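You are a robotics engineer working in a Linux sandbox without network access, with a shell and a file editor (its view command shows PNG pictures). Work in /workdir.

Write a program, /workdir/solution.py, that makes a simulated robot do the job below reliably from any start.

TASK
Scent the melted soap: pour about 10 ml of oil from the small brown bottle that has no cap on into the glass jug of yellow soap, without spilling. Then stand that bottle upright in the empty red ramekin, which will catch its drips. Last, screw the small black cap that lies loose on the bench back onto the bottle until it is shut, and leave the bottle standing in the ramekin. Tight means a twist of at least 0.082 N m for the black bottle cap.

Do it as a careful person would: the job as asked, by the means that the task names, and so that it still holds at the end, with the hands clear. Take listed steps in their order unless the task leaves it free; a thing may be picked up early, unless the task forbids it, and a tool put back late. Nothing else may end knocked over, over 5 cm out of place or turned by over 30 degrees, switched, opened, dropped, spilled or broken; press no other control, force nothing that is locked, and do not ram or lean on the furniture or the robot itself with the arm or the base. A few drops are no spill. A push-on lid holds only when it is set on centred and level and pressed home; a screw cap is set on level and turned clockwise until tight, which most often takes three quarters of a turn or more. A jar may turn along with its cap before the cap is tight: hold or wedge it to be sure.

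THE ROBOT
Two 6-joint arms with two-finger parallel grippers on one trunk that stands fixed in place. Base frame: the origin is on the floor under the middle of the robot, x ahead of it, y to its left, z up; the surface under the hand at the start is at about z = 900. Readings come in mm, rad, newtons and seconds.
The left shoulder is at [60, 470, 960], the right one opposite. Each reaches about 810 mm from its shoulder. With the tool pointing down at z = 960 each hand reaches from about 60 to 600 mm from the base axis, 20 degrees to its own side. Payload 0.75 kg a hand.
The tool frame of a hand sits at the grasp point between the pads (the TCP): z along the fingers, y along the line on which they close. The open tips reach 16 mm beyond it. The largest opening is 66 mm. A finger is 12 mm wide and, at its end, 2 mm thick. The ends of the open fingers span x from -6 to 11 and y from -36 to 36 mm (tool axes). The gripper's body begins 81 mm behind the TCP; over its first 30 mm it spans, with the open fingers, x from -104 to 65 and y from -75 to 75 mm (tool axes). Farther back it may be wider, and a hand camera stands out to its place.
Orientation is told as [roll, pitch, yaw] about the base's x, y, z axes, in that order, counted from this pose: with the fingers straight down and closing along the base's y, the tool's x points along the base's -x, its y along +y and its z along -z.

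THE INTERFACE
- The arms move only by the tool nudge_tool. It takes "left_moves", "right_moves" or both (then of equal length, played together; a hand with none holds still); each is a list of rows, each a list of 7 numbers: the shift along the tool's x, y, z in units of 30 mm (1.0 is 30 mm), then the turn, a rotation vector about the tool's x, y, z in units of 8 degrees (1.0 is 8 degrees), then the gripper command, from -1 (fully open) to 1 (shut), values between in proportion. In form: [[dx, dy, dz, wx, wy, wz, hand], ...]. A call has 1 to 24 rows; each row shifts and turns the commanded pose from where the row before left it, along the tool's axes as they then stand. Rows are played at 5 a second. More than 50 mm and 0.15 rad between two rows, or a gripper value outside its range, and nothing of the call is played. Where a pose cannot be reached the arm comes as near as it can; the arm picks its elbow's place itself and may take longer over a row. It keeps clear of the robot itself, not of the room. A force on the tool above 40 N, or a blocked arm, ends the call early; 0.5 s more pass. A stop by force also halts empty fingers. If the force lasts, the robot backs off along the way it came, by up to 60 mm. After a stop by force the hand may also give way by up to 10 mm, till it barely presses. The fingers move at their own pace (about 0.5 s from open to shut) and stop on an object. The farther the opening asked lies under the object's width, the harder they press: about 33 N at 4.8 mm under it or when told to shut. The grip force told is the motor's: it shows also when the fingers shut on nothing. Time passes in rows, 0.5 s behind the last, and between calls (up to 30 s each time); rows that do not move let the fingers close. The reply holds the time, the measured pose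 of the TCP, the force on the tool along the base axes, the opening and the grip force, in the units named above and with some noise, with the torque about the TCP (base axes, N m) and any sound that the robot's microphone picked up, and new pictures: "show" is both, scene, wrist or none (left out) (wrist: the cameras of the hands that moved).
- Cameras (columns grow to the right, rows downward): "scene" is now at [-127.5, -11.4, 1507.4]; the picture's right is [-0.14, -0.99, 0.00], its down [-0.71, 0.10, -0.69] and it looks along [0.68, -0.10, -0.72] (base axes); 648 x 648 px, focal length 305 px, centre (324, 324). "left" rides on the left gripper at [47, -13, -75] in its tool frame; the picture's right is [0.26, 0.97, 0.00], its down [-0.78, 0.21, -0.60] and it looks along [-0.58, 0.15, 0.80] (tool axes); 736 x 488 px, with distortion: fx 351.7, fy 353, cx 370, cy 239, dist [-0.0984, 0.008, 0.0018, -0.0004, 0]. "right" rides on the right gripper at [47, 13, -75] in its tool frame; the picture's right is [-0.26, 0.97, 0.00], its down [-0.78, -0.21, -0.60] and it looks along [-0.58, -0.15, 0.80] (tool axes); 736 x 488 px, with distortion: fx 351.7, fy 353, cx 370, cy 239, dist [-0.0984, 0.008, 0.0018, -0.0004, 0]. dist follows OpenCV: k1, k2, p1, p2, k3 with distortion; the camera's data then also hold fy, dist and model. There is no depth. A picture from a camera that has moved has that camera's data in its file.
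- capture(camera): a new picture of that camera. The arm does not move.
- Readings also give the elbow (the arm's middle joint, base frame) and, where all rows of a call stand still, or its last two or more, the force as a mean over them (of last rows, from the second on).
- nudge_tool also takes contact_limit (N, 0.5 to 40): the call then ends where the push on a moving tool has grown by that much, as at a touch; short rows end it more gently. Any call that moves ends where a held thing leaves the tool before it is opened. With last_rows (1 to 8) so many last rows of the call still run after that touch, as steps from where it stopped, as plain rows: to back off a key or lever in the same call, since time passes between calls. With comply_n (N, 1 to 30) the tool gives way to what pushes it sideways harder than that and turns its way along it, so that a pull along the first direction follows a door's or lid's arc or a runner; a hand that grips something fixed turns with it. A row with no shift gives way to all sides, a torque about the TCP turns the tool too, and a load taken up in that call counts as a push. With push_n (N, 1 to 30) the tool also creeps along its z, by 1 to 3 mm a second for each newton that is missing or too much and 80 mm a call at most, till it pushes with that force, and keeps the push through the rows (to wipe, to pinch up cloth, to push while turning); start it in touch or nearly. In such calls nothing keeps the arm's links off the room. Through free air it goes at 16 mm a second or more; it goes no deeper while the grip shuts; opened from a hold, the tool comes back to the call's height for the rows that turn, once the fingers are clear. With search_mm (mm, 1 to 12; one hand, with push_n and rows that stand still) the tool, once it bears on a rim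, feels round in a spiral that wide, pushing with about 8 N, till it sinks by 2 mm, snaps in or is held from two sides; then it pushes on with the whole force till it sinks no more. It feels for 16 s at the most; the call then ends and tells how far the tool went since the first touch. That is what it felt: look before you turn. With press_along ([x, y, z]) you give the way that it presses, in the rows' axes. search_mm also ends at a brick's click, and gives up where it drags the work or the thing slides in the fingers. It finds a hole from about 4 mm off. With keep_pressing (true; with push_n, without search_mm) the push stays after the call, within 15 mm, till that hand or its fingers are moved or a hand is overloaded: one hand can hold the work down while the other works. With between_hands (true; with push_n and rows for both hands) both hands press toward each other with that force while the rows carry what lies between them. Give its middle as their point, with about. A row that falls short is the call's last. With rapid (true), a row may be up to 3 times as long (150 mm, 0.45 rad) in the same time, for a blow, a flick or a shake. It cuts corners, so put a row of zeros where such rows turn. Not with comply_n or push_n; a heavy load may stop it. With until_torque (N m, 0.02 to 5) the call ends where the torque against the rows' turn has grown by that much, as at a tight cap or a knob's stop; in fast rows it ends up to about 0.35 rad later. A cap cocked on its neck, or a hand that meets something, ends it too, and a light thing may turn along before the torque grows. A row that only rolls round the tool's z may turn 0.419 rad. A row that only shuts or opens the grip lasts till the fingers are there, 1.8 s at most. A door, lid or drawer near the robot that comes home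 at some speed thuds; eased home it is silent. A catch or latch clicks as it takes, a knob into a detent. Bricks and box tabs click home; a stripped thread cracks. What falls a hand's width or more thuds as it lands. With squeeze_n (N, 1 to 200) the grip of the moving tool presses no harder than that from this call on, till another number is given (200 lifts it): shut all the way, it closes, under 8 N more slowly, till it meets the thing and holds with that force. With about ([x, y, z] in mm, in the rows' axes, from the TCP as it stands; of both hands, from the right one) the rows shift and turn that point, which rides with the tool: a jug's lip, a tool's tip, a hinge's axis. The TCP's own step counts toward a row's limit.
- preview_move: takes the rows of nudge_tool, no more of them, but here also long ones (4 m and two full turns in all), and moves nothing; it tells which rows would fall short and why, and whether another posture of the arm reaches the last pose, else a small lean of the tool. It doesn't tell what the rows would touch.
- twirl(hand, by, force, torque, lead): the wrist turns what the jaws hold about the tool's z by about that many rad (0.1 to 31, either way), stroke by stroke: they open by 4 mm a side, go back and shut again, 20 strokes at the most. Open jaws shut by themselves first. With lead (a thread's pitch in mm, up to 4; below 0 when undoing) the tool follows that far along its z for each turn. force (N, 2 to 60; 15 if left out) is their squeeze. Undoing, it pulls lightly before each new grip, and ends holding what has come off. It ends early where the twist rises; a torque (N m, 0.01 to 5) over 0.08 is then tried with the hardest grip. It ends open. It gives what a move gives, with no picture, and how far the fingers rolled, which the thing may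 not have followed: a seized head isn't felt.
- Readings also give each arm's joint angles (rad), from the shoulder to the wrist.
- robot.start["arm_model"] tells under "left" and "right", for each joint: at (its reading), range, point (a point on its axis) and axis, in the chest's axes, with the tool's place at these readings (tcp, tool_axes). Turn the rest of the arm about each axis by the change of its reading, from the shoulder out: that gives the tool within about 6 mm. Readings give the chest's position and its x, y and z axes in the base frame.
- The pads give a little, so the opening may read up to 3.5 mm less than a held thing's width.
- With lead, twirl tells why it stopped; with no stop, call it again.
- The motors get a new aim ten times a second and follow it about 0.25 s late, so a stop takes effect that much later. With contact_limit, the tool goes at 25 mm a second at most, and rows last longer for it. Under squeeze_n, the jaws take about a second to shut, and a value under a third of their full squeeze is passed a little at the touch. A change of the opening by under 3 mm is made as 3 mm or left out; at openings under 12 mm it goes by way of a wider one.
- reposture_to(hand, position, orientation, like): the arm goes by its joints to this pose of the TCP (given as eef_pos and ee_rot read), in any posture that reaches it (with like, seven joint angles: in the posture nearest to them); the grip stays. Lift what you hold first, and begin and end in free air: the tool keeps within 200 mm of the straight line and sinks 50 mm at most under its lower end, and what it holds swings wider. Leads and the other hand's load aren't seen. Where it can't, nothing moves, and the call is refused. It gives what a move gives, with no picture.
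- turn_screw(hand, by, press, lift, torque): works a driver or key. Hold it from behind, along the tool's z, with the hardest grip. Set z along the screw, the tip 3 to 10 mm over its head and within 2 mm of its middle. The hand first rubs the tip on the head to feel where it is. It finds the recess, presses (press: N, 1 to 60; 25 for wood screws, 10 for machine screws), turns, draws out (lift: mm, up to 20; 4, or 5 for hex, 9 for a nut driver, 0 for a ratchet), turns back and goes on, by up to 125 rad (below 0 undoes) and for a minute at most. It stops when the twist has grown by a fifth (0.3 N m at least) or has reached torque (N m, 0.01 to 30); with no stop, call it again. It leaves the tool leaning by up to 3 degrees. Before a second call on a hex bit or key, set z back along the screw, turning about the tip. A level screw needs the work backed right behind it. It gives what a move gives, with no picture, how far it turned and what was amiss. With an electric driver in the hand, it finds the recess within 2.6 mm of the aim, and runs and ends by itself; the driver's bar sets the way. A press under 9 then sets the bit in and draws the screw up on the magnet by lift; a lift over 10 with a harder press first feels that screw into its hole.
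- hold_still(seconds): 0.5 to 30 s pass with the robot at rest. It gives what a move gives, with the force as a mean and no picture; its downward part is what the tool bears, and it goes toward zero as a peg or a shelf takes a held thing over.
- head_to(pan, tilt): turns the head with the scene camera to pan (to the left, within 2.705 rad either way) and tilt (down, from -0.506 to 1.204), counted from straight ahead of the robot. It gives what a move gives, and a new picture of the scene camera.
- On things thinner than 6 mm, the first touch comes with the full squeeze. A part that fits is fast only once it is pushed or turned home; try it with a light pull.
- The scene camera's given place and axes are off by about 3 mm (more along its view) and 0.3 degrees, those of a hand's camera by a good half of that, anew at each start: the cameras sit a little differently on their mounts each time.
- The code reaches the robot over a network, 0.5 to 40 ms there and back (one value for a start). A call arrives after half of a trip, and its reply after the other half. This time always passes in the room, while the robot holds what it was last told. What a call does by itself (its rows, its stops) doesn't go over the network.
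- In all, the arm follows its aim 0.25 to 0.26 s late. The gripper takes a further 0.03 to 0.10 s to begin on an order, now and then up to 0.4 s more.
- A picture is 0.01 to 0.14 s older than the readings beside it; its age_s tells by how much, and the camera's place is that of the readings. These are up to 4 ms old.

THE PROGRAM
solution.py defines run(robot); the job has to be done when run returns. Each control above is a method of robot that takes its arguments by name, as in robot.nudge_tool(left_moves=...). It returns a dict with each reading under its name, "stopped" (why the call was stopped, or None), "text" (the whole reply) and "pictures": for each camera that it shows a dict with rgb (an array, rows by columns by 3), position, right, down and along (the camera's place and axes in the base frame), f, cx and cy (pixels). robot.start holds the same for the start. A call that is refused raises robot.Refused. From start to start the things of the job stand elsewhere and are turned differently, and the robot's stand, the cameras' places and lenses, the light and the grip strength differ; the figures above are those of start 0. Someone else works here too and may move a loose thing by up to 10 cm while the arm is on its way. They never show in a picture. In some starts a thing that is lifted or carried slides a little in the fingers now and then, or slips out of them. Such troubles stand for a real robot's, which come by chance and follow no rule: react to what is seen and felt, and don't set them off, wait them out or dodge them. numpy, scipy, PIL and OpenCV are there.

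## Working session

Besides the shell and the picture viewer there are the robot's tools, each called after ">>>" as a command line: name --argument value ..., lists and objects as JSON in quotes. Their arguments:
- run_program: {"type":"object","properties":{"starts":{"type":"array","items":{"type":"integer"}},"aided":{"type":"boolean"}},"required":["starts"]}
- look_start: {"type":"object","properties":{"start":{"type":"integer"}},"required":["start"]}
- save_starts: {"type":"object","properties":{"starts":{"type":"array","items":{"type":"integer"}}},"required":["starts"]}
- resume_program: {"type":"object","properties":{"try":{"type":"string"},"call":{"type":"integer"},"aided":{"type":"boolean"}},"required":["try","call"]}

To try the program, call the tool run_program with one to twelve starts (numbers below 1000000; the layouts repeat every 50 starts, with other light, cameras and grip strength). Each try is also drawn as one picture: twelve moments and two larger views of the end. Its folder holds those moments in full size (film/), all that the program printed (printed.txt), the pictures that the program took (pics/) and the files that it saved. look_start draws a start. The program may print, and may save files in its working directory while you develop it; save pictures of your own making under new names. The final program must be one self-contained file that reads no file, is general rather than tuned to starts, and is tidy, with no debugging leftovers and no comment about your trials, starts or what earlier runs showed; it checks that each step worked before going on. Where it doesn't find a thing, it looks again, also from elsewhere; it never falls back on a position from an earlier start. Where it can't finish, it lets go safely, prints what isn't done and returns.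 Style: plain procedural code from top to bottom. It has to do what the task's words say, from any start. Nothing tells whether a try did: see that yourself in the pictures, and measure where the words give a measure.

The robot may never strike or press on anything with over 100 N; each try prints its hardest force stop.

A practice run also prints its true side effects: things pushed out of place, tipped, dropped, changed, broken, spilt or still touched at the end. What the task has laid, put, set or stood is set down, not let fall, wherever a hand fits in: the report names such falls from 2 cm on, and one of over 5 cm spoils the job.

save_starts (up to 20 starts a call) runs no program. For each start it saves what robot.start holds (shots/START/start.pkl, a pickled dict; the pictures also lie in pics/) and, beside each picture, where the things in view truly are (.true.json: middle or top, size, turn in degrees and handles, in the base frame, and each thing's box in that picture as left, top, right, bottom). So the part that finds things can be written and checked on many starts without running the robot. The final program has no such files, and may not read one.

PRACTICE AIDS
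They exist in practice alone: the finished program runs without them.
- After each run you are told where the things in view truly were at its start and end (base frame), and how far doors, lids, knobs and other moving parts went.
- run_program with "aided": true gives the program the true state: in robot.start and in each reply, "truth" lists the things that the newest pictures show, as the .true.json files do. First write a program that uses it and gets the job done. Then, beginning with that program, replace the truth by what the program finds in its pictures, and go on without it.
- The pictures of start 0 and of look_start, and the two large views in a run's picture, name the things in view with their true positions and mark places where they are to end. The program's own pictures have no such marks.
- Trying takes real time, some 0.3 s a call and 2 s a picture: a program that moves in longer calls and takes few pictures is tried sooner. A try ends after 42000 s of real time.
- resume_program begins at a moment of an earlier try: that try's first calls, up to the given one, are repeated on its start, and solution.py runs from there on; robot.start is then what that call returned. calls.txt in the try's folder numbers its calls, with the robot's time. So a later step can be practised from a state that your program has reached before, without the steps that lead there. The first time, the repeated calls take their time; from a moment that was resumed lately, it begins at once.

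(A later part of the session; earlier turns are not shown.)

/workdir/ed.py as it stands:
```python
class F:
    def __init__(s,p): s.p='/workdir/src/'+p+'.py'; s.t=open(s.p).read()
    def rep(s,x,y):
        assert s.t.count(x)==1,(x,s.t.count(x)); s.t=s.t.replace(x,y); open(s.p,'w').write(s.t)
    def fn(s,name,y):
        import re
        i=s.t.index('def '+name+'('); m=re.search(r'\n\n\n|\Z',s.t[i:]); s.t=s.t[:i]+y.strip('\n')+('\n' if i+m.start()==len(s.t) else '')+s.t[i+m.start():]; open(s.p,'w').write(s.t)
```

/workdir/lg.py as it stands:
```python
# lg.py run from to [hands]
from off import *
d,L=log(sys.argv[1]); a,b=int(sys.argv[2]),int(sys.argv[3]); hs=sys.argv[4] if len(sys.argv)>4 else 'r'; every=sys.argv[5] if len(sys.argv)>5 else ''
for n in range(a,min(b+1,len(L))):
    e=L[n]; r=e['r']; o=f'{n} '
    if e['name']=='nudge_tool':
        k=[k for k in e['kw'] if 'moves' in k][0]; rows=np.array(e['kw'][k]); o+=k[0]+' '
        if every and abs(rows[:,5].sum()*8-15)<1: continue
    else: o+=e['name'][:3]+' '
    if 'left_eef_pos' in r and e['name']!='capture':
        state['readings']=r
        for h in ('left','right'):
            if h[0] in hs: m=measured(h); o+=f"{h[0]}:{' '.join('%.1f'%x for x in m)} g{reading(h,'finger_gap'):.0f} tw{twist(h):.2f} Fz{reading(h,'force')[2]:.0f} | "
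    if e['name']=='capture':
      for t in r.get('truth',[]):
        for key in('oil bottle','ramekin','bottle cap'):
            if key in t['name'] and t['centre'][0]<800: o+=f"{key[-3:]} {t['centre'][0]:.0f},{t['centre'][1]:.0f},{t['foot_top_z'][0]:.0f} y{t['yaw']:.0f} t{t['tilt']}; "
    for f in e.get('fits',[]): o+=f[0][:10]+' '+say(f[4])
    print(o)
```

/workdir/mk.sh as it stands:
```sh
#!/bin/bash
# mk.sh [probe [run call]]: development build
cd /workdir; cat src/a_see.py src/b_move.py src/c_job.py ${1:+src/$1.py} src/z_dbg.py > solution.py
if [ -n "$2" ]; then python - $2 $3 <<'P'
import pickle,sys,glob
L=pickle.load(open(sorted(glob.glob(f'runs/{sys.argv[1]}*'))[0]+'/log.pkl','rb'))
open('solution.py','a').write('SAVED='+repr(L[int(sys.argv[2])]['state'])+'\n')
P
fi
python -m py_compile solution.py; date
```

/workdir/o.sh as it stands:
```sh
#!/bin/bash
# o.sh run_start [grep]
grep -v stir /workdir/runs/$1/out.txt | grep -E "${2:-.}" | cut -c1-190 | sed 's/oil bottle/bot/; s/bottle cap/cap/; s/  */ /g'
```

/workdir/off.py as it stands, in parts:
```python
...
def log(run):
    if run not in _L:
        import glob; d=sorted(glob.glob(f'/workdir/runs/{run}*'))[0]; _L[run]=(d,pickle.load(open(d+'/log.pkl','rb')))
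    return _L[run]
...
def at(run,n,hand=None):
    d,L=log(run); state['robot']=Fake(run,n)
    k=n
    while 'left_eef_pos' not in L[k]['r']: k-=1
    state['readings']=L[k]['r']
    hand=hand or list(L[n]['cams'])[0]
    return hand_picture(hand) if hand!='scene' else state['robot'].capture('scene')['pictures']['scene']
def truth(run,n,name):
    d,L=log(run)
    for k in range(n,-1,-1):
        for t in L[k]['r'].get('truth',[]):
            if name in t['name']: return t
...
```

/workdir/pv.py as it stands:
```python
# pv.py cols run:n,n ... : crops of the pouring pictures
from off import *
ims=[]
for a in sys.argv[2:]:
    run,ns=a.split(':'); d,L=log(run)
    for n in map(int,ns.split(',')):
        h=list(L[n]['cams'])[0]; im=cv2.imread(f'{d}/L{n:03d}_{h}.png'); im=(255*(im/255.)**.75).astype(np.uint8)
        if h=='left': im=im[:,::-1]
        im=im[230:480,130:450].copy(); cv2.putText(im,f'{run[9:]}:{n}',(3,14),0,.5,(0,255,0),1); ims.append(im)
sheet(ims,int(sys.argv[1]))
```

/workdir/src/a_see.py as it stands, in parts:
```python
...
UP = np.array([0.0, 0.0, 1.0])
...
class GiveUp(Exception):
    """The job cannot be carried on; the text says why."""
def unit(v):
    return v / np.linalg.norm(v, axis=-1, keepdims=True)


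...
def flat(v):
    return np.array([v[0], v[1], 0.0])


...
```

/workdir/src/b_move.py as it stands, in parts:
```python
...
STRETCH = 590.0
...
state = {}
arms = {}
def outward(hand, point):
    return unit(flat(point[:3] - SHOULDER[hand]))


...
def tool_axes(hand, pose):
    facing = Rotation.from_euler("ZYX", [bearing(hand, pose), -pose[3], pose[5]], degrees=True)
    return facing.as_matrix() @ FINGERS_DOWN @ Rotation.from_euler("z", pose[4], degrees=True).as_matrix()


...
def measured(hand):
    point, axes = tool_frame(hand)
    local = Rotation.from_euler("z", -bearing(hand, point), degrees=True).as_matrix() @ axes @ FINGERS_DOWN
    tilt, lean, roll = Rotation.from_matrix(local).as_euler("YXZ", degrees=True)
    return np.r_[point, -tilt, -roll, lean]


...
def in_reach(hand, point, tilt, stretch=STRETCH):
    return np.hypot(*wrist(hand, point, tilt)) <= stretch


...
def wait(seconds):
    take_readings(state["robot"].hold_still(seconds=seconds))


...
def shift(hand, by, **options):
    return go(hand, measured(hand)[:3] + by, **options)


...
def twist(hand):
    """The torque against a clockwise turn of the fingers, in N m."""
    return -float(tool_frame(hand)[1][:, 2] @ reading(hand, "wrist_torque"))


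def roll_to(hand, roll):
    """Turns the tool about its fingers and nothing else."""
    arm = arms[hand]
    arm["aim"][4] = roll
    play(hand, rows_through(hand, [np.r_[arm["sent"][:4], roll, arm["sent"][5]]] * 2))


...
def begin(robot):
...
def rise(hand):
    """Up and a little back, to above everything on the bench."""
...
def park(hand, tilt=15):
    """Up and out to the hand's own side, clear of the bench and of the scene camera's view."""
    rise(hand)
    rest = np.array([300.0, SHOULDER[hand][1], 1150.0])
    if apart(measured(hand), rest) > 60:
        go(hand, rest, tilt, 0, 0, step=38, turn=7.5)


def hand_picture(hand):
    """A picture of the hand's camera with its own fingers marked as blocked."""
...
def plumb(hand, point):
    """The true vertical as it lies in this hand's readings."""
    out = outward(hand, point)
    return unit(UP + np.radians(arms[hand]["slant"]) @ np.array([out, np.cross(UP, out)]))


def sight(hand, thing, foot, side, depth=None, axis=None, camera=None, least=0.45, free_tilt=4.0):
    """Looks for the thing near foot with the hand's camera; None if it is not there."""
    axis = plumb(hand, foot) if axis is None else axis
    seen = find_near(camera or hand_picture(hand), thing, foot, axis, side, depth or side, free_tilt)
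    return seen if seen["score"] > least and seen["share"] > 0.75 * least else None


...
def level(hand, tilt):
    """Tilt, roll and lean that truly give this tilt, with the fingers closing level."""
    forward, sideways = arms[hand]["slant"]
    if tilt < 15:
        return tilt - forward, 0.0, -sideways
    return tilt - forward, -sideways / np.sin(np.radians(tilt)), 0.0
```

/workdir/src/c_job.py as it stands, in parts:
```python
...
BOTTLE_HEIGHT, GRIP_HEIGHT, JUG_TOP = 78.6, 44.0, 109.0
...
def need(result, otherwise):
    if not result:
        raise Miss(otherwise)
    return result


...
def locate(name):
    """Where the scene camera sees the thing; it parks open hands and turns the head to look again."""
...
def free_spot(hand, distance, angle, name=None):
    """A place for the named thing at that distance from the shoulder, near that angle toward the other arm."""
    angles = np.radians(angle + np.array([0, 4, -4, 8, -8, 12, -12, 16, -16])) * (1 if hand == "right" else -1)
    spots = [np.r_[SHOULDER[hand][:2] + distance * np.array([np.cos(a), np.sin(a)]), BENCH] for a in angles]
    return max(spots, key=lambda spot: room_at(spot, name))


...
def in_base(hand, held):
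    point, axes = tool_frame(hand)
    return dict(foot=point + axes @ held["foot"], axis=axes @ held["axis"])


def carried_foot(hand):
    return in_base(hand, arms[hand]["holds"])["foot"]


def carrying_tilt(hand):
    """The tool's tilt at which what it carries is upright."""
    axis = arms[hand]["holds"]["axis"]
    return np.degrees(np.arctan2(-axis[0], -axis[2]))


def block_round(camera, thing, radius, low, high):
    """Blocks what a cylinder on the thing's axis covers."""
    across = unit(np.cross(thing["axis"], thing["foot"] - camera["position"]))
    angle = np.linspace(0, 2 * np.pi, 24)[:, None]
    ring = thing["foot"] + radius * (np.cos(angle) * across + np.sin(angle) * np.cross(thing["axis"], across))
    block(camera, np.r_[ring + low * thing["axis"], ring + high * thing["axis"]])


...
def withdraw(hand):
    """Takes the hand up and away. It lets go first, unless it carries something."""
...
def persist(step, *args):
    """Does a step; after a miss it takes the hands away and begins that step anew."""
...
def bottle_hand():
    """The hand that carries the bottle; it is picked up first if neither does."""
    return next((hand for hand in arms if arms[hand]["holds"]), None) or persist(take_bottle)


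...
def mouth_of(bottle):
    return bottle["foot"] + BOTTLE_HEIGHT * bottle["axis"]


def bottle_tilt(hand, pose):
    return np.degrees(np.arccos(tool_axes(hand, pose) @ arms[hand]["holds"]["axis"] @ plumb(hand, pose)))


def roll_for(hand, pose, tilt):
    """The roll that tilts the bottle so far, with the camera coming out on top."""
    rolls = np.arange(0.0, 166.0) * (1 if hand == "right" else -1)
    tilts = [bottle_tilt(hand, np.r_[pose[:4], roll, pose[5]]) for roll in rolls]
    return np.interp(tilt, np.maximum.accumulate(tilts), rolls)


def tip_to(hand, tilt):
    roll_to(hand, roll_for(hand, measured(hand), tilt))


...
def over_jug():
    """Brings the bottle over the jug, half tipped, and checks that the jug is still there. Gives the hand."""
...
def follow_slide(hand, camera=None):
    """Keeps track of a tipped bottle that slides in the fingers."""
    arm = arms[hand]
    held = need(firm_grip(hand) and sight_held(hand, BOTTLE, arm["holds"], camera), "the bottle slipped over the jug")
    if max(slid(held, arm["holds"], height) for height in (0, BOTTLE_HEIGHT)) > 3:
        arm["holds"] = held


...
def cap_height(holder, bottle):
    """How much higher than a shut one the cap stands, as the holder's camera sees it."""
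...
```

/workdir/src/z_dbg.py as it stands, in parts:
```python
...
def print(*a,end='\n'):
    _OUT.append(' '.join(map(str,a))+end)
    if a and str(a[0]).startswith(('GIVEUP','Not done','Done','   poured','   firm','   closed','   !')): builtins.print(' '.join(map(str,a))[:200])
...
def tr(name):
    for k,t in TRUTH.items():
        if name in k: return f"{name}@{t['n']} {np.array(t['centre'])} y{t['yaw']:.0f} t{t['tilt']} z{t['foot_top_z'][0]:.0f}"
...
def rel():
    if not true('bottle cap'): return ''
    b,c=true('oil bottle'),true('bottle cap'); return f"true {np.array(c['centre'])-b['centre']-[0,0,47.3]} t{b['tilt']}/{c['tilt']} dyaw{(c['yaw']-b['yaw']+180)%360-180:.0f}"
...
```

View /workdir/m.png

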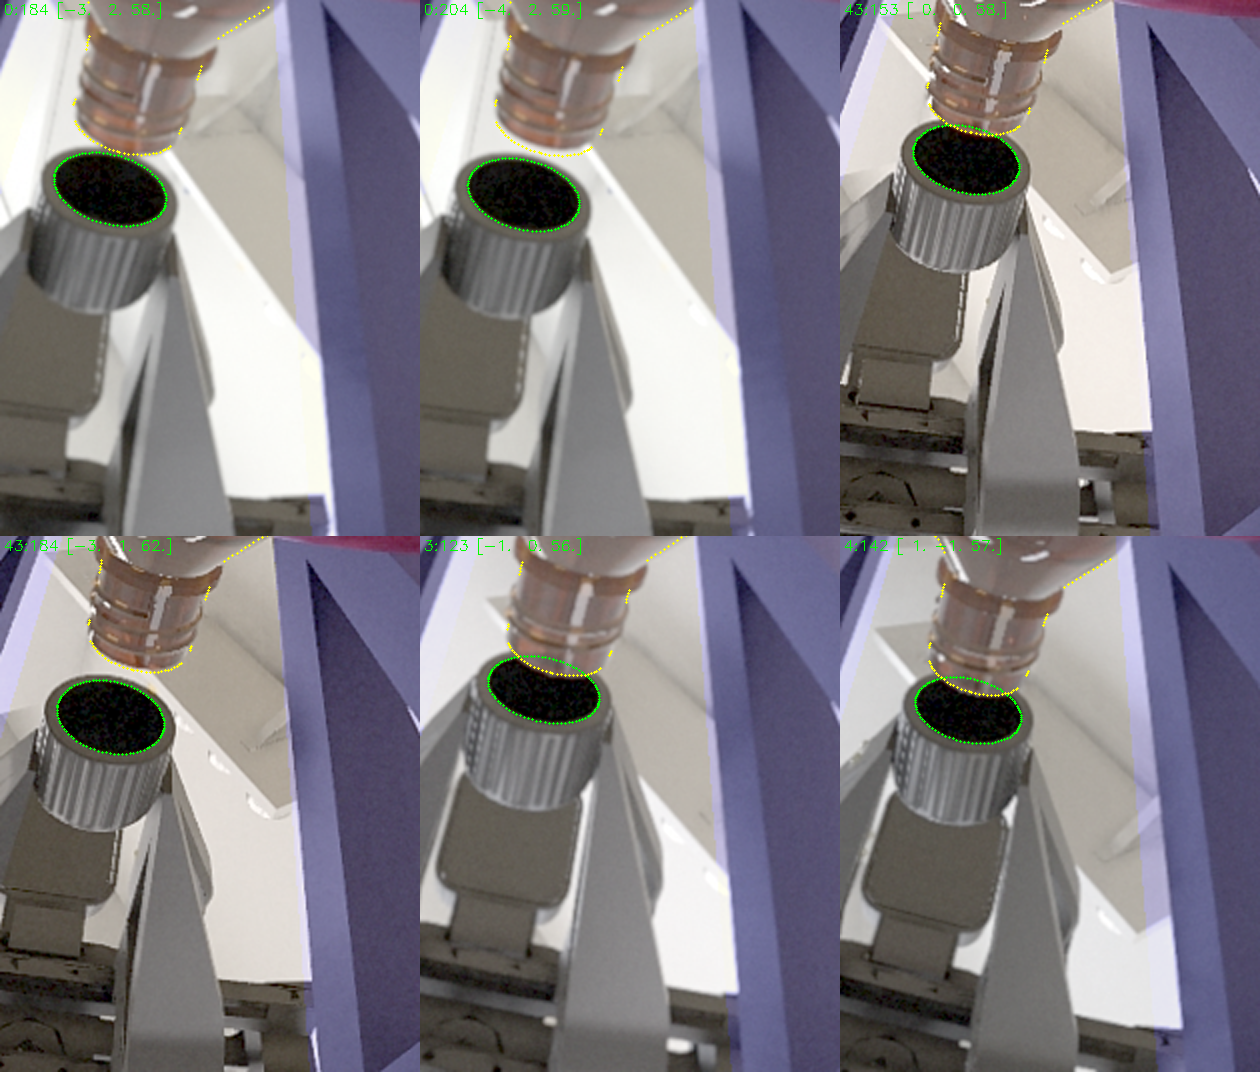

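```bash
cd /workdir && cat > hv2.py <<'P'
from off import *
import glob
def samples(run):
    d,L=log(run); out=[]
    for n,e in enumerate(L):
        fs=[f for f in e.get('fits',[]) if f[0]=='CAP_OPENING']
        if not fs or fs[-1][4]['score']<.9: continue
        k=n
        while k>=0 and not ('left' in L[k]['cams'] and any(f[0]=='BOTTLE_TOP' for f in L[k].get('fits',[]))): k-=1
        j=n
        while j>=0 and 'state' not in L[j]: j-=1
        if k<0 or j<0: continue
        A,S,tag=pickle.loads(L[j]['state']); arms.update(A)
        cam=at(run,n); b=in_base('left',tag[1]); f=fs[-1][4]
        tb=truth(run,n,'lemongrass'); tc=[t for t in e['r']['truth'] if 'cap' in t['name'] and t['centre'][0]<800]
        if not tc: continue
        out.append((k,n,cam,b,f,np.array(tc[0]['centre'])-tb['centre']-[0,0,47.3],tb['tilt'],plumb('left',mouth_of(b))))
    return out
def err(cam,mouth,op,t,pl):
    st=Rotation.from_rotvec(np.cross(pl,UP)); line=st.apply(unit(mouth-cam['position'])); ac=unit(np.cross(UP,line)); up=np.cross(line,ac)
    e=st.apply(op-mouth)-t; return [e@line,e@ac,e@up,np.degrees(np.arcsin(line[2])),np.linalg.norm(mouth-cam['position'])]
if __name__=='__main__':
  for d in sorted(sum([glob.glob(f'runs/{a}*') for a in sys.argv[1:]],[])):
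    G={}
    for k,n,cam,b,f,t,tt,pl in samples(d[5:]): G.setdefault(k,[]).append(err(cam,mouth_of(b),f['foot'],t,pl)+[tt]+list(np.degrees(b['axis']-pl)[:2]))
    for k,v in G.items(): print(d[5:],k,len(v),np.mean(v,0),np.std(v,0)[:3])
P
python hv2.py 030 032 034 2>&1 | tail -20
```

```text
030_start0 101 3 [  0.9  -0.3  -1.3  29.2 101.7   0.   -1.4   0.1] [0.5 0.1 0.3]
030_start1 73 2 [ -4.3  -0.3  -1.2  30.2 104.3   0.   -2.8   1.8] [0.  0.  0.2]
030_start47 106 2 [ -1.5  -0.1  -1.4  30.5 103.9   0.   -1.    0.8] [0.2 0.2 0.1]
032_start0 185 2 [  0.4   0.9  -1.   32.3 102.9   0.   -0.8  -0.8] [0.2 0.1 0.2]
034_start0 158 10 [ 5.3  1.4 -1.8 31.9 99.9  1.  -0.7 -0.5] [0.9 0.4 0.3]
034_start0 320 12 [  1.2   0.5  -1.5  32.  101.2   1.   -0.3   0.3] [0.4 0.2 0.3]
034_start0 493 3 [  2.2   1.2  -1.3  31.5 101.7   2.   -0.5  -1.5] [0.2 0.2 0.4]
034_start3 97 2 [ -0.9   0.2  -1.3  32.4 103.7   1.   -2.    2.1] [0.  0.2 0.1]
034_start4 119 1 [ -1.4   0.2  -0.9  32.2 107.7   0.   -1.9   0.2] [0. 0. 0.]
034_start43 127 9 [  1.6   1.   -1.3  31.8 104.8   1.    0.7  -0.5] [0.3 0.4 0.4]
034_start43 310 10 [  1.4   1.1  -1.7  31.7 102.1   1.    0.3  -0.1] [0.5 0.5 0.3]
034_start43 478 13 [  1.5   0.9  -1.1  32.  103.7   0.3   1.6  -0.5] [0.4 0.4 0.4]
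034_start43 662 2 [  0.6   0.7  -1.8  31.9 104.4   1.    0.9  -0.1] [0.1 0.7 0.6]
034_start5 116 2 [ -0.1   0.6  -1.2  32.8 102.7   1.   -2.1   0.2] [0.2 0.3 0. ]
```

```bash
cd /workdir && python lg.py 034_start0 462 470 r; python lg.py 034_start43 448 454 r;  python lg.py 034_start43 632 637 r; ./o.sh 034_start5 'scene|RAMEKIN|miss'
```

```text
462 l r:299.1 -468.1 1149.2 0.1 1.1 0.2 g21 tw-0.01 Fz-8 | 
463 l r:299.1 -468.1 1149.2 0.1 1.1 0.2 g21 tw-0.02 Fz-6 | 
464 l r:299.1 -468.1 1149.2 0.1 1.1 0.2 g21 tw0.03 Fz-8 | 
465 l r:299.1 -468.1 1149.2 0.1 1.1 0.2 g21 tw0.02 Fz-7 | 
466 r r:298.5 -471.8 1150.8 -1.5 0.5 7.1 g21 tw-0.06 Fz-9 | 
467 r r:460.6 -258.5 1150.1 -1.8 0.1 7.2 g21 tw-0.02 Fz-15 | 
468 r r:463.1 -255.1 935.6 -2.1 0.3 7.0 g21 tw-0.00 Fz5 | 
469 r r:462.8 -255.2 928.5 -2.8 0.2 7.0 g21 tw-0.00 Fz1 | 
470 r r:462.4 -255.2 924.8 -3.3 0.2 7.0 g21 tw0.02 Fz5 | 
448 l r:300.0 -470.2 1148.3 -0.5 0.4 0.5 g21 tw0.00 Fz-8 | 
449 l r:300.0 -470.2 1148.3 -0.5 0.4 0.5 g21 tw-0.01 Fz-9 | 
450 r r:299.8 -471.7 1149.5 -0.5 -0.3 0.6 g21 tw-0.10 Fz-10 | 
451 r r:449.7 -229.2 1153.4 0.1 -0.2 0.6 g21 tw0.07 Fz-14 | 
452 r r:451.8 -230.6 1145.5 -1.4 -0.1 0.6 g21 tw0.00 Fz-9 | 
453 r r:453.5 -230.0 1140.0 -2.2 -0.0 0.6 g21 tw0.05 Fz1 | 
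454 r r:457.4 -227.0 935.4 -2.8 -0.2 0.6 g21 tw-0.03 Fz6 | 
632 l r:301.6 -470.3 1146.1 -1.0 -0.2 0.4 g21 tw-0.01 Fz-8 | 
633 r r:299.9 -472.8 1151.5 -1.2 -0.7 0.7 g21 tw-0.07 Fz-12 | 
634 r r:444.9 -226.7 1149.8 -1.4 -0.2 0.4 g21 tw0.08 Fz-17 | 
635 r r:445.7 -227.3 1139.0 -3.3 -0.0 0.4 g21 tw-0.01 Fz2 | 
636 r r:453.3 -229.7 1140.3 -1.6 -0.1 0.4 g21 tw-0.11 Fz-13 | 
637 r r:448.4 -226.3 936.3 -1.5 0.3 0.6 g21 tw-0.04 Fz7 | 
 scene#0 CAP 1.00 [ 504.1 -198.8]
 scene#0 RAMEKIN 0.91 [393.9 169.3]
 scene#0 JUG 0.88 [621.9 -70.6]
 scene#0 BOTTLE 1.00 [ 442.9 -115.2]
 scene#5 BOTTLE 1.00 [ 442.9 -115.2]
 scene#22 JUG 0.52 [624.2 -71.1]
 scene#46 RAMEKIN 0.90 [393.8 169.3]
 scene#48 RAMEKIN 0.91 [393.8 169.3]
 scene#48 CAP 1.00 [ 504.3 -198.8]
 scene#48 RAMEKIN 0.91 [393.8 169.3]
 fit#52 RAMEKIN sc=1.00 sh=1.00 foot=[391.3 153.3 905.5] d=[ -2.5 -15.9 5.5] ax=[-1. -1.1]
 scene#53 RAMEKIN 0.90 [393.8 169.4]
 fit#56 RAMEKIN sc=0.04 sh=0.00 foot=[377.4 150.6 913.6] d=[-13.9 -2.7 8.1] ax=[0. 0.]
 !miss slide_ramekin the ramekin was lost from sight
 scene#61 RAMEKIN 0.89 [464.7 109.7]
 fit#65 RAMEKIN sc=0.99 sh=1.00 foot=[461.6 94.2 905.1] d=[ -3.1 -15.5 5.1] ax=[-0.9 -1.2]
 scene#66 RAMEKIN 0.89 [464.6 109.7]
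 fit#69 RAMEKIN sc=0.98 sh=1.00 foot=[463.3 93.2 906.9] d=[ 1.7 -0.9 1.8] ax=[-1. -0.8]
 fit#71 RAMEKIN sc=1.00 sh=1.00 foot=[463.9 94.4 906.3] d=[ 0.6 1.2 -0.6] ax=[-1.2 -0.6]
 scene#82 RAMEKIN 0.88 [ 366.7 -101.1]
 scene#82 RAMEKIN 0.88 [ 366.7 -101.1]
 fit#86 RAMEKIN_RIM sc=0.88 sh=1.00 foot=[ 358.5 -106.5 896.5] d=[-2.1 0.5 -0.1] ax=[ 1.9 -1.1]
 fit#88 RAMEKIN_RIM sc=0.85 sh=1.00 foot=[ 358.1 -106. 896.4] d=[-0.4 0.5 -0.1] ax=[ 1.9 -1. ]
 scene#101 RAMEKIN 0.89 [ 367.1 -101.4]
 scene#101 CAP 1.00 [ 504.2 -198.9]
 scene#101 RAMEKIN 0.89 [ 367.1 -101.4]
 scene#101 RAMEKIN 0.89 [ 367.1 -101.4]
 scene#117 CAP 1.00 [ 504.2 -198.8]
 scene#122 CAP 1.00 [ 504.2 -198.8]
 scene#244 RAMEKIN 0.88 [ 367.1 -101.3]
 fit#248 RAMEKIN sc=1.00 sh=1.00 foot=[ 361. -116.7 907.9] d=[-4.4 0.5 1.6] ax=[-1.8 -0.2]
 scene#249 RAMEKIN 0.90 [ 367. -101.3]
 fit#252 RAMEKIN sc=1.00 sh=1.00 foot=[ 362.2 -117.8 908.1] d=[ 1.1 -1.1 0.2] ax=[-1.6 -0.2]
 fit#254 RAMEKIN sc=1.00 sh=1.00 foot=[ 363. -117.5 908.2] d=[0.9 0.3 0.1] ax=[-1.8 0.1]
 scene#265 RAMEKIN 0.90 [466.1 101.7]
 scene#265 RAMEKIN 0.90 [466.1 101.7]
```

```bash
cd /workdir && python - <<'P'
from ed import F
c=F('c_job')
c.rep('''ML_PER_DEGREE = 1.07
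DOSE = 10.0
''','''DOSE = 10.0
TIP_STEP = 1.5
ML_PER_DEGREE = 1.07
''')
c.fn('oil_stir','''def oil_runs(hand):
    """Whether a yellow drop shows under the bottle's mouth in just one of three pictures.
    Edges behind it count against it, since they flicker with the hand's least tremor."""
    pictures = []
    for pause in (0, 0.15, 0.3):
        time.sleep(pause)
        pictures.append(hand_picture(hand))
    follow_slide(hand, pictures[0])
    camera, bottle = pictures[-1], in_base(hand, arms[hand]["holds"])
    block_round(camera, bottle, 17.2, 0, 53)
    block_round(camera, bottle, 9.2, 50, BOTTLE_HEIGHT - 0.3)
    below = dict(camera, blocked=np.zeros_like(camera["blocked"]))
    block_round(below, dict(foot=bottle["foot"] + (BOTTLE_HEIGHT - 3) * bottle["axis"], axis=-UP), 15, 0, 60)
    zone = (below["blocked"] > 0) & (camera["blocked"] == 0)
    images = [np.log(cv2.GaussianBlur(picture["rgb"].astype(np.float32), (0, 0), 1.5) + 20) for picture in pictures]
    images = np.array([image - np.median(image[zone], 0) for image in images])
    yellow = images @ [0.5, 0.5, -1]
    edges = cv2.morphologyEx(np.median(images, 0).mean(-1), cv2.MORPH_GRADIENT, np.ones((9, 9), np.uint8))
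    print('   stir', state['robot'].n, round(bottle_tilt(hand, measured(hand)), 1), (yellow.max(0) - np.median(yellow, 0) - 0.3 * edges)[zone].max().round(3))
    return (yellow.max(0) - np.median(yellow, 0) - 0.3 * edges)[zone].max() > 0.045''')
c.fn('pour','''def pour():
    """Tips the bottle in small steps. Each step at which oil is seen to run lets out about as much as the next."""
    if state["poured"] >= DOSE:
        return
    hand = over_jug()
    for tilt in np.arange(72.0, 104.0, TIP_STEP):
        tip_to(hand, tilt)
        if oil_runs(hand):
            state["poured"] += TIP_STEP * ML_PER_DEGREE
        if state["poured"] >= DOSE:
            break
    else:
        raise GiveUp("too little oil was seen to leave the bottle")
    wait(6)
    print('   poured', bottle_tilt(hand, measured(hand)), measured(hand)); hand_picture(hand)
    tip_to(hand, 45)
    wait(2)
    roll_to(hand, 0)
    shift(hand, 15 * UP - 25 * outward(hand, measured(hand)), step=8)''')
c.fn('pouring_pose','''def pouring_pose(hand, jug):
    """The pose in which the tipped bottle lies over the jug, its mouth short of the middle.
    The steeper the tool, the farther the oil falls from the lower finger."""
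    held, foot = arms[hand]["holds"], jug + arms[hand]["offset"]
    easy = [(tilt, 16, STRETCH - 14) for tilt in np.arange(max(58, 107 - carrying_tilt(hand)), 70, 2)]
    for tilt, short, stretch in easy + [(70, 24, STRETCH - 10), (74, 24, STRETCH), (80, 32, STRETCH)]:
        pose = np.r_[foot + (JUG_TOP + 55) * UP, level(hand, tilt)[0], 0, 0]
        pose[4] = roll_for(hand, pose, 85)
        pose[:3] -= flat(tool_axes(hand, pose) @ (mouth_of(held) + 8 * held["axis"])) + short * outward(hand, foot)
        if in_reach(hand, pose, pose[3], stretch):
            return pose
    raise GiveUp("the jug is out of reach")''')
c.rep("pour(persist(over_jug))","persist(pour)")
c.rep('''    mouth = mouth_of(bottle)
    seen = need(sight(holder''','''    mouth = mouth_of(bottle) - LIP_ROUNDING * bottle["axis"]
    seen = need(sight(holder''')
c.rep('THREAD_PITCH = 2.6\n','THREAD_PITCH = 2.6\nLIP_ROUNDING = 1.5\n')
c.rep('''    for attempt in range(6):
        aside = 0.8 * (attempt > 1) * np.array([np.cos(1.6 * attempt), np.sin(1.6 * attempt), 0])
''','''    for along, across in ((0, 0), (0, 0), (1.5, 0), (-1.5, 0), (0, 1.2), (0, -1.2), (3, 0)):
''')
c.rep("miss = mouth + aside - carried_foot(hand)","miss = mouth + along * flat(line) + across * np.cross(UP, line) - carried_foot(hand)")
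c.rep("print('   sunk', attempt,","print('   sunk', along, across,")
c.rep("if height > -4.5:","if height > -3:")
c.rep("< mouth[2] - 4.5:","< mouth[2] - 3:")
c.rep('''            shift(hand, flat(foot - carried_foot(hand)), step=20)''','''            way = foot - carried_foot(hand)
            shift(hand, flat(way) + min(0, way[2] + 130) * UP, step=20)''')
c.rep('park(hand, carrying_tilt(hand) if arm["holds"] else 15)','park(hand, max(carrying_tilt(hand) if arm["holds"] else 0, 15))')
c.rep('''        step = 6 if len(free) > 3 and twist(hand) > np.median(free) + 0.05 else 15''','''        step = 5 if len(free) > 3 and twist(hand) > np.median(free) + 0.05 else 15''')
b=F('b_move'); b.rep('places={})','places={}, poured=0.0)')
P
cat > src/nopour.py <<'P'
def pour(): locate("jug"); hand=bottle_hand(); rise(hand)
P
cat > src/p9.py <<'P'
_pp=pouring_pose
def pouring_pose(hand,jug): return _pp(hand,free_spot(hand,560,45))
def probe(robot):
    begin(robot); locate('ramekin'); locate('loose cap'); persist(pour)
P
./mk.sh p9
```

```text
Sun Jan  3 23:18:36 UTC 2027
```

>>> run_program --starts '[3,5,6,12,57]' --aided true

```text
start 3: the program ran to its end; ended at 67 s after 93 calls; force stops 0; side effects: spilled 13 ml or g; lemongrass oil is still touched; something was spilt; picture: runs/035_start3/film.png
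truly, at the start (base frame, mm): lemongrass oil bottle middle [471.0, -137.0, 939.0], turned -124.0 degrees; glass measuring jug middle [673.0, -155.0, 954.0], turned 102.0 degrees; ramekin middle [417.0, 107.0, 923.0], turned 100.0 degrees; soap mould middle [578.0, -530.0, 914.0], turned -94.0 degrees; soap mould middle [588.0, -405.0, 914.0], turned -94.0 degrees; black bottle cap middle [544.0, -256.0, 908.0], turned -94.0 degrees; microwave time dial middle [719.0, 534.0, 1046.0], turned to 0.0 degrees (shut 0.0, open 330.0)
truly, at the end (base frame, mm): lemongrass oil bottle middle [436.0, -53.0, 1066.0], turned -108.0 degrees; glass measuring jug middle [673.0, -155.0, 954.0], turned 102.0 degrees; ramekin middle [417.0, 107.0, 923.0], turned 100.0 degrees; black bottle cap middle [544.0, -256.0, 908.0], turned -94.0 degrees; stirring spoon middle [705.0, -139.0, 965.0], turned 163.0 degrees; kitchen scale tare button middle [608.0, 250.0, 919.0], slid to -0.0 (shut 0.0, open 2.0); small dish middle [779.0, 20.0, 916.0], turned -94.0 degrees; teaspoon middle [725.0, 136.0, 907.0], turned 1.0 degrees; microwave time dial middle [719.0, 534.0, 1046.0], turned to 0.0 degrees (shut 0.0, open 330.0)
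truly, parts that move: microwave time dial turns from 0 (shut) to 330 (open) degrees: 0 at the start, 0 to 0 on the way, 0 at the end; kitchen scale tare button slides from 0 (shut) to 2 (open) mm: -0 at the start, -0 to -0 on the way, -0 at the end
   poured 94.24785405436157 [ 461.4  -51.4 1064.8   60.2  139.3   -0.3]

start 5: the program ran to its end; ended at 67 s after 93 calls; force stops 0; side effects: spilled 13 ml or g; lemongrass oil is still touched; something was spilt; picture: runs/035_start5/film.png
truly, at the start (base frame, mm): lemongrass oil bottle middle [440.0, -123.0, 939.0], turned -56.0 degrees; glass measuring jug middle [623.0, -98.0, 954.0], turned 105.0 degrees; ramekin middle [389.0, 161.0, 923.0], turned -102.0 degrees; soap mould middle [547.0, -478.0, 914.0], turned -92.0 degrees; soap mould middle [550.0, -353.0, 914.0], turned -92.0 degrees; microwave time dial middle [634.0, 592.0, 1046.0], turned to 0.0 degrees (shut 0.0, open 330.0); black bottle cap middle [499.0, -206.0, 908.0], turned -92.0 degrees; microwave start button middle [642.0, 570.0, 946.0], slid to -0.0 (shut 0.0, open 2.0); kitchen scale middle [625.0, 356.0, 909.0], turned -92.0 degrees; soap mould middle [647.0, -480.0, 914.0], turned -92.0 degrees; microwave stop button middle [643.0, 614.0, 946.0], slid to -0.0 (shut 0.0, open 2.0); soap mould middle [650.0, -355.0, 914.0], turned -92.0 degrees
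truly, at the end (base frame, mm): lemongrass oil bottle middle [365.0, -16.0, 1071.0], turned -41.0 degrees; glass measuring jug middle [623.0, -98.0, 954.0], turned 105.0 degrees; ramekin middle [389.0, 161.0, 923.0], turned -102.0 degrees; black bottle cap middle [499.0, -206.0, 908.0], turned -92.0 degrees; stirring spoon middle [654.0, -81.0, 965.0], turned 166.0 degrees; microwave time dial middle [634.0, 592.0, 1046.0], turned to 0.0 degrees (shut 0.0, open 330.0); kitchen scale tare button middle [537.0, 303.0, 919.0], slid to -0.0 (shut 0.0, open 2.0); small dish middle [719.0, 81.0, 916.0], turned -92.0 degrees; microwave start button middle [642.0, 570.0, 946.0], slid to -0.0 (shut 0.0, open 2.0); teaspoon middle [660.0, 195.0, 907.0], turned 3.0 degrees; kitchen scale middle [625.0, 356.0, 909.0], turned -92.0 degrees; microwave stop button middle [643.0, 614.0, 946.0], slid to -0.0 (shut 0.0, open 2.0)
truly, parts that move: microwave time dial turns from 0 (shut) to 330 (open) degrees: 0 at the start, 0 to 0 on the way, 0 at the end; microwave start button slides from 0 (shut) to 2 (open) mm: -0 at the start, -0 to -0 on the way, -0 at the end; microwave stop button slides from 0 (shut) to 2 (open) mm: -0 at the start, -0 to -0 on the way, -0 at the end; spray button slides from 0 (shut) to 6 (open) mm: -0 at the start, -0 to -0 on the way, -0 at the end; kitchen scale tare button slides from 0 (shut) to 2 (open) mm: -0 at the start, -0 to -0 on the way, -0 at the end
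   poured 94.00993528483461 [ 376.6    3.8 1060.5   59.1  131.5   -0.2]

start 6: the program ran to its end; ended at 72 s after 99 calls; force stops 0; side effects: spilled 16 ml or g; lemongrass oil is still touched; something was spilt; picture: runs/035_start6/film.png
truly, at the start (base frame, mm): lemongrass oil bottle middle [517.0, -108.0, 939.0], turned 101.0 degrees; glass measuring jug middle [686.0, -141.0, 954.0], turned 111.0 degrees; ramekin middle [545.0, 104.0, 923.0], turned -82.0 degrees; microwave time dial middle [625.0, 546.0, 1046.0], turned to 0.0 degrees (shut 0.0, open 330.0); microwave start button middle [636.0, 525.0, 946.0], slid to -0.0 (shut 0.0, open 2.0); microwave stop button middle [632.0, 569.0, 946.0], slid to -0.0 (shut 0.0, open 2.0); black bottle cap middle [575.0, -262.0, 908.0], turned -86.0 degrees; kitchen scale middle [641.0, 310.0, 909.0], turned -86.0 degrees
truly, at the end (base frame, mm): lemongrass oil bottle middle [429.0, -56.0, 1076.0], turned 117.0 degrees; glass measuring jug middle [686.0, -141.0, 954.0], turned 111.0 degrees; ramekin middle [545.0, 104.0, 923.0], turned -82.0 degrees; black bottle cap middle [575.0, -262.0, 908.0], turned -86.0 degrees; stirring spoon middle [715.0, -121.0, 965.0], turned 172.0 degrees; microwave time dial middle [625.0, 546.0, 1046.0], turned to 0.0 degrees (shut 0.0, open 330.0); kitchen scale tare button middle [559.0, 249.0, 919.0], slid to -0.0 (shut 0.0, open 2.0); small dish middle [764.0, 47.0, 916.0], turned -86.0 degrees; teaspoon middle [693.0, 154.0, 907.0], turned 9.0 degrees; microwave start button middle [636.0, 525.0, 946.0], slid to -0.0 (shut 0.0, open 2.0); microwave stop button middle [632.0, 569.0, 946.0], slid to -0.0 (shut 0.0, open 2.0); kitchen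 scale middle [641.0, 310.0, 909.0], turned -86.0 degrees
truly, parts that move: microwave time dial turns from 0 (shut) to 330 (open) degrees: 0 at the start, 0 to 0 on the way, 0 at the end; microwave start button slides from 0 (shut) to 2 (open) mm: -0 at the start, -0 to -0 on the way, -0 at the end; microwave stop button slides from 0 (shut) to 2 (open) mm: -0 at the start, -0 to -0 on the way, -0 at the end; kitchen scale tare button slides from 0 (shut) to 2 (open) mm: -0 at the start, -0 to -0 on the way, -0 at the end
   poured 96.0111844592793 [ 453.9  -50.8 1065.1   58.6  139.5   -0.2]

start 12: the program ran to its end; ended at 60 s after 77 calls; force stops 0; side effects: spilled 11 ml or g; lemongrass oil is still touched; something was spilt; picture: runs/035_start12/film.png
truly, at the start (base frame, mm): lemongrass oil bottle middle [438.0, 142.0, 939.0], turned 170.0 degrees; glass measuring jug middle [682.0, 109.0, 954.0], turned 111.0 degrees; ramekin middle [440.0, 289.0, 923.0], turned -173.0 degrees
truly, at the end (base frame, mm): lemongrass oil bottle middle [408.0, 31.0, 1073.0], turned 165.0 degrees; glass measuring jug middle [682.0, 109.0, 954.0], turned 111.0 degrees; ramekin middle [440.0, 289.0, 923.0], turned -173.0 degrees; black bottle cap middle [570.0, -11.0, 908.0], turned -86.0 degrees; soap mould middle [636.0, -151.0, 914.0], turned -86.0 degrees; soap mould middle [736.0, -144.0, 914.0], turned -86.0 degrees; soap mould middle [646.0, -276.0, 914.0], turned -86.0 degrees
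   poured 88.58043669723263 [ 419.7   22.  1065.    60.  -119.3   -0.1]

start 57: the program ran to its end; ended at 66 s after 93 calls; force stops 0; side effects: spilled 12 ml or g; lemongrass oil is still touched; something was spilt; picture: runs/035_start57/film.png
truly, at the start (base frame, mm): lemongrass oil bottle middle [492.0, -139.0, 939.0], turned -140.0 degrees; glass measuring jug middle [651.0, -163.0, 954.0], turned 105.0 degrees; ramekin middle [396.0, 133.0, 923.0], turned -142.0 degrees; black bottle cap middle [527.0, -271.0, 908.0], turned -92.0 degrees; microwave time dial middle [664.0, 527.0, 1046.0], turned to 0.0 degrees (shut 0.0, open 330.0); microwave start button middle [672.0, 505.0, 946.0], slid to -0.0 (shut 0.0, open 2.0); microwave stop button middle [674.0, 549.0, 946.0], slid to -0.0 (shut 0.0, open 2.0)
truly, at the end (base frame, mm): lemongrass oil bottle middle [423.0, -54.0, 1068.0], turned -128.0 degrees; glass measuring jug middle [651.0, -163.0, 954.0], turned 105.0 degrees; ramekin middle [396.0, 133.0, 923.0], turned -142.0 degrees; black bottle cap middle [527.0, -271.0, 908.0], turned -92.0 degrees; stirring spoon middle [682.0, -146.0, 965.0], turned 166.0 degrees; kitchen scale tare button middle [566.0, 238.0, 919.0], slid to -0.0 (shut 0.0, open 2.0); small dish middle [748.0, 16.0, 916.0], turned -92.0 degrees; teaspoon middle [689.0, 129.0, 907.0], turned 3.0 degrees; microwave time dial middle [664.0, 527.0, 1046.0], turned to 0.0 degrees (shut 0.0, open 330.0); microwave start button middle [672.0, 505.0, 946.0], slid to -0.0 (shut 0.0, open 2.0); microwave stop button middle [674.0, 549.0, 946.0], slid to -0.0 (shut 0.0, open 2.0); kitchen scale middle [654.0, 291.0, 909.0], turned -92.0 degrees
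truly, parts that move: microwave time dial turns from 0 (shut) to 330 (open) degrees: 0 at the start, 0 to 0 on the way, 0 at the end; microwave start button slides from 0 (shut) to 2 (open) mm: -0 at the start, -0 to -0 on the way, -0 at the end; microwave stop button slides from 0 (shut) to 2 (open) mm: -0 at the start, -0 to -0 on the way, -0 at the end; spray button slides from 0 (shut) to 6 (open) mm: -0 at the start, -0 to -0 on the way, -0 at the end; kitchen scale tare button slides from 0 (shut) to 2 (open) mm: -0 at the start, -0 to -0 on the way, -0 at the end
   poured 94.42909663371616 [ 435.6  -35.2 1075.3   62.   132.4   -0.1]
```

```bash
cd /workdir && python stir.py 035_start3 035_start5 035_start6 035_start12 035_start57; python pv.py 4 035_start6:63,64,65,69 035_start6:71,72,73,77 035_start3:61,62,63,67
```

```text
5_start3 72/70:1,0,1,1 73/72:1,0,1,1 75/73:0,-0,0,0 76/75:0,0,0,0 78/76:0,-0,0,0 79/78:0,-0,0,0 81/79:4,4,4,4 82/80:0,14,4,0 84/82:13,18,11,13 85/84:12,25,9,11 87/85:1,0,0,1 88/87:22,38,20,23 90/88:16,26,16,16 91/90:23,44,19,23 93/91:36,53,33,36 94/93:10,14,16,8
5_start5 72/71:1,2,1,1 73/72:1,2,1,1 74/74:1,1,1,1 76/75:1,2,2,1 78/77:1,1,2,1 79/79:1,2,1,1 81/80:1,4,2,1 82/81:1,4,3,1 84/83:4,8,13,4 85/84:22,29,22,22 86/86:13,23,15,13 88/87:38,44,39,38 90/89:44,47,32,37 91/90:25,31,24,25 93/92:25,37,20,25 94/93:35,59,30,35
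5_start6 72/72:0,0,0,0 74/74:0,0,0,0 75/75:0,-0,0,0 77/77:0,-0,0,0 78/78:0,0,1,0 79/79:1,5,8,3 81/81:0,0,1,0 82/83:11,20,9,11 84/84:0,0,0,0 85/86:20,34,23,20 87/87:24,40,21,24 88/89:32,47,29,32 90/90:1,8,2,1 92/92:24,39,37,24 93/93:33,62,28,33 94/95:2,8,5,1 96/96:8,23,9,8
5_start12 72/73:4,6,1,4 73/74:3,0,1,3 75/76:0,0,0,0 76/78:0,0,1,0 78/79:1,0,12,1 80/81:11,17,14,11 81/82:13,30,10,13 82/84:19,22,27,19 84/85:35,54,32,35 85/87:28,41,27,28 87/88:27,56,27,27 89/90:19,34,20,19
5_start57 72/69:1,2,1,1 73/71:1,2,1,1 75/72:1,2,1,1 76/73:1,1,1,1 78/75:1,2,1,1 79/76:1,1,1,1 81/78:0,1,2,1 82/79:1,2,1,1 84/81:1,1,1,1 86/83:19,35,17,19 87/84:6,8,11,6 88/85:17,24,16,17 90/87:21,40,19,22 92/88:19,30,19,19 93/90:11,22,10,11 94/91:44,53,45,44
```

View /workdir/m.png

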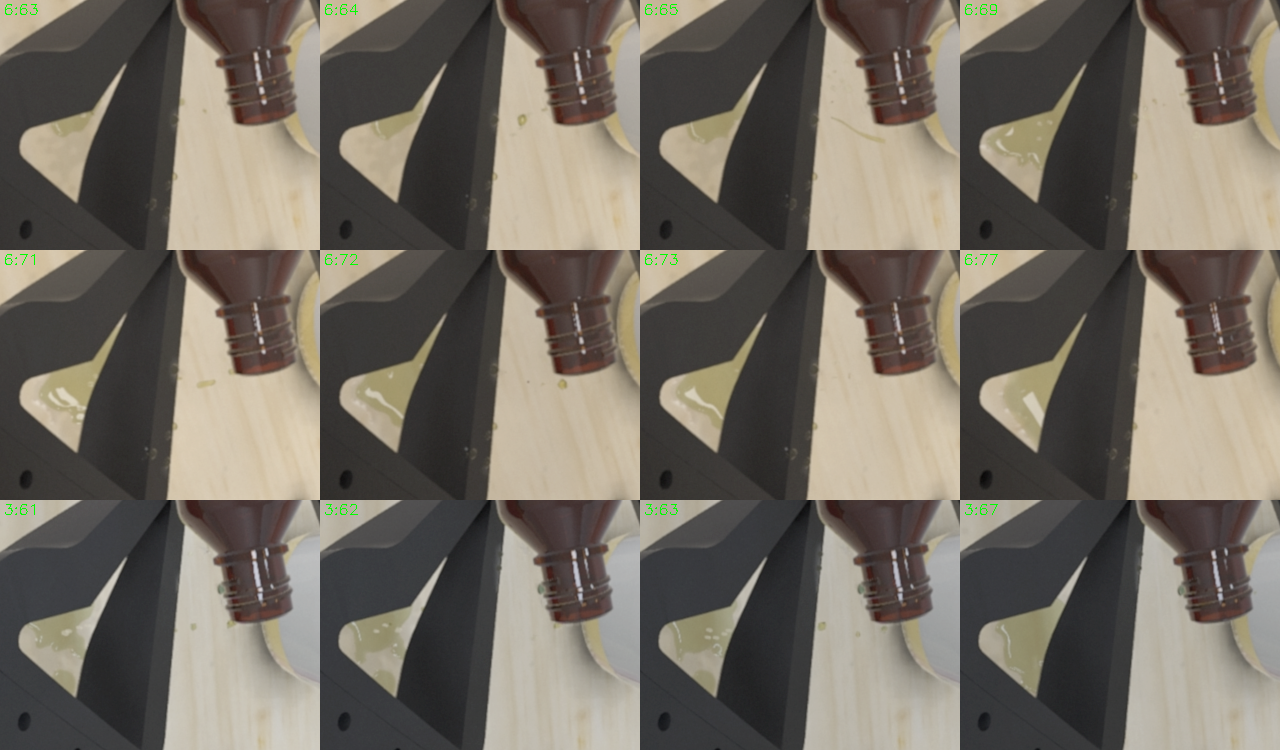

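```bash
cd /workdir && python - <<'P'
from ed import F
c=F('c_job')
c.rep('ML_PER_DEGREE = 1.07','ML_PER_DEGREE = 1.05')
c.rep('''    """Whether a yellow drop shows under the bottle's mouth in just one of three pictures.
    Edges behind it count against it, since they flicker with the hand's least tremor."""''','''    """Whether drops fall: only then do pictures of a still hand differ under the bottle's mouth.
    Edges in the background are left out, since they flicker with the least tremor."""''')
i=c.t.index('    yellow = images @'); j=c.t.index('\n\ndef pour()')
c.rep(c.t[i:j],'''    edges = cv2.morphologyEx(np.median(images, 0).mean(-1), cv2.MORPH_GRADIENT, np.ones((9, 9), np.uint8))
    print('   stir', state['robot'].n, round(bottle_tilt(hand, measured(hand)), 1), (np.ptp(images, axis=0).max(-1) - edges)[zone].max().round(3))
    return (np.ptp(images, axis=0).max(-1) - edges)[zone].max() > 0.045
''')
c.fn('pour','''def pour():
    """Tips the bottle in small steps till drops fall, then on by the angle that lets out the dose.
    A drop counts only if more of them follow."""
    before, wet = state["poured"], []
    if before > 0.8 * DOSE:
        return
    hand = over_jug()
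    for tilt in np.arange(72.0, 104.0, TIP_STEP):
        tip_to(hand, tilt)
        if 0 < len(wet) < 3 and tilt > wet[-1] + 2.5 * TIP_STEP:
            wet = []
        if oil_runs(hand):
            wet.append(tilt)
        if len(wet) >= 3:
            state["poured"] = before + (tilt - wet[0] + TIP_STEP / 2) * ML_PER_DEGREE
        if state["poured"] >= DOSE:
            break
    else:
        raise GiveUp("too little oil was seen to leave the bottle")
    wait(6)
    print('   poured', wet[0], len(wet), bottle_tilt(hand, measured(hand)).round(1), measured(hand)[3].round(), hand_picture(hand) and tr('oil bottle'))
    tip_to(hand, 45)
    wait(2)
    roll_to(hand, 0)
    shift(hand, 15 * UP - 25 * outward(hand, measured(hand)), step=8)''')
c.rep('''    withdraw(hand)
    cap_height(holder, bottle)
''','''    withdraw(hand)
''')
c.rep("print('   closed', np.round(shares, 2).tolist(), rel())","print('   closed', heights[np.argmax(shares)], rel())")
z=F('z_dbg'); z.rep("'   firm',","")
P
./mk.sh
```

```text
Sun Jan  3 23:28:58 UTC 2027
```

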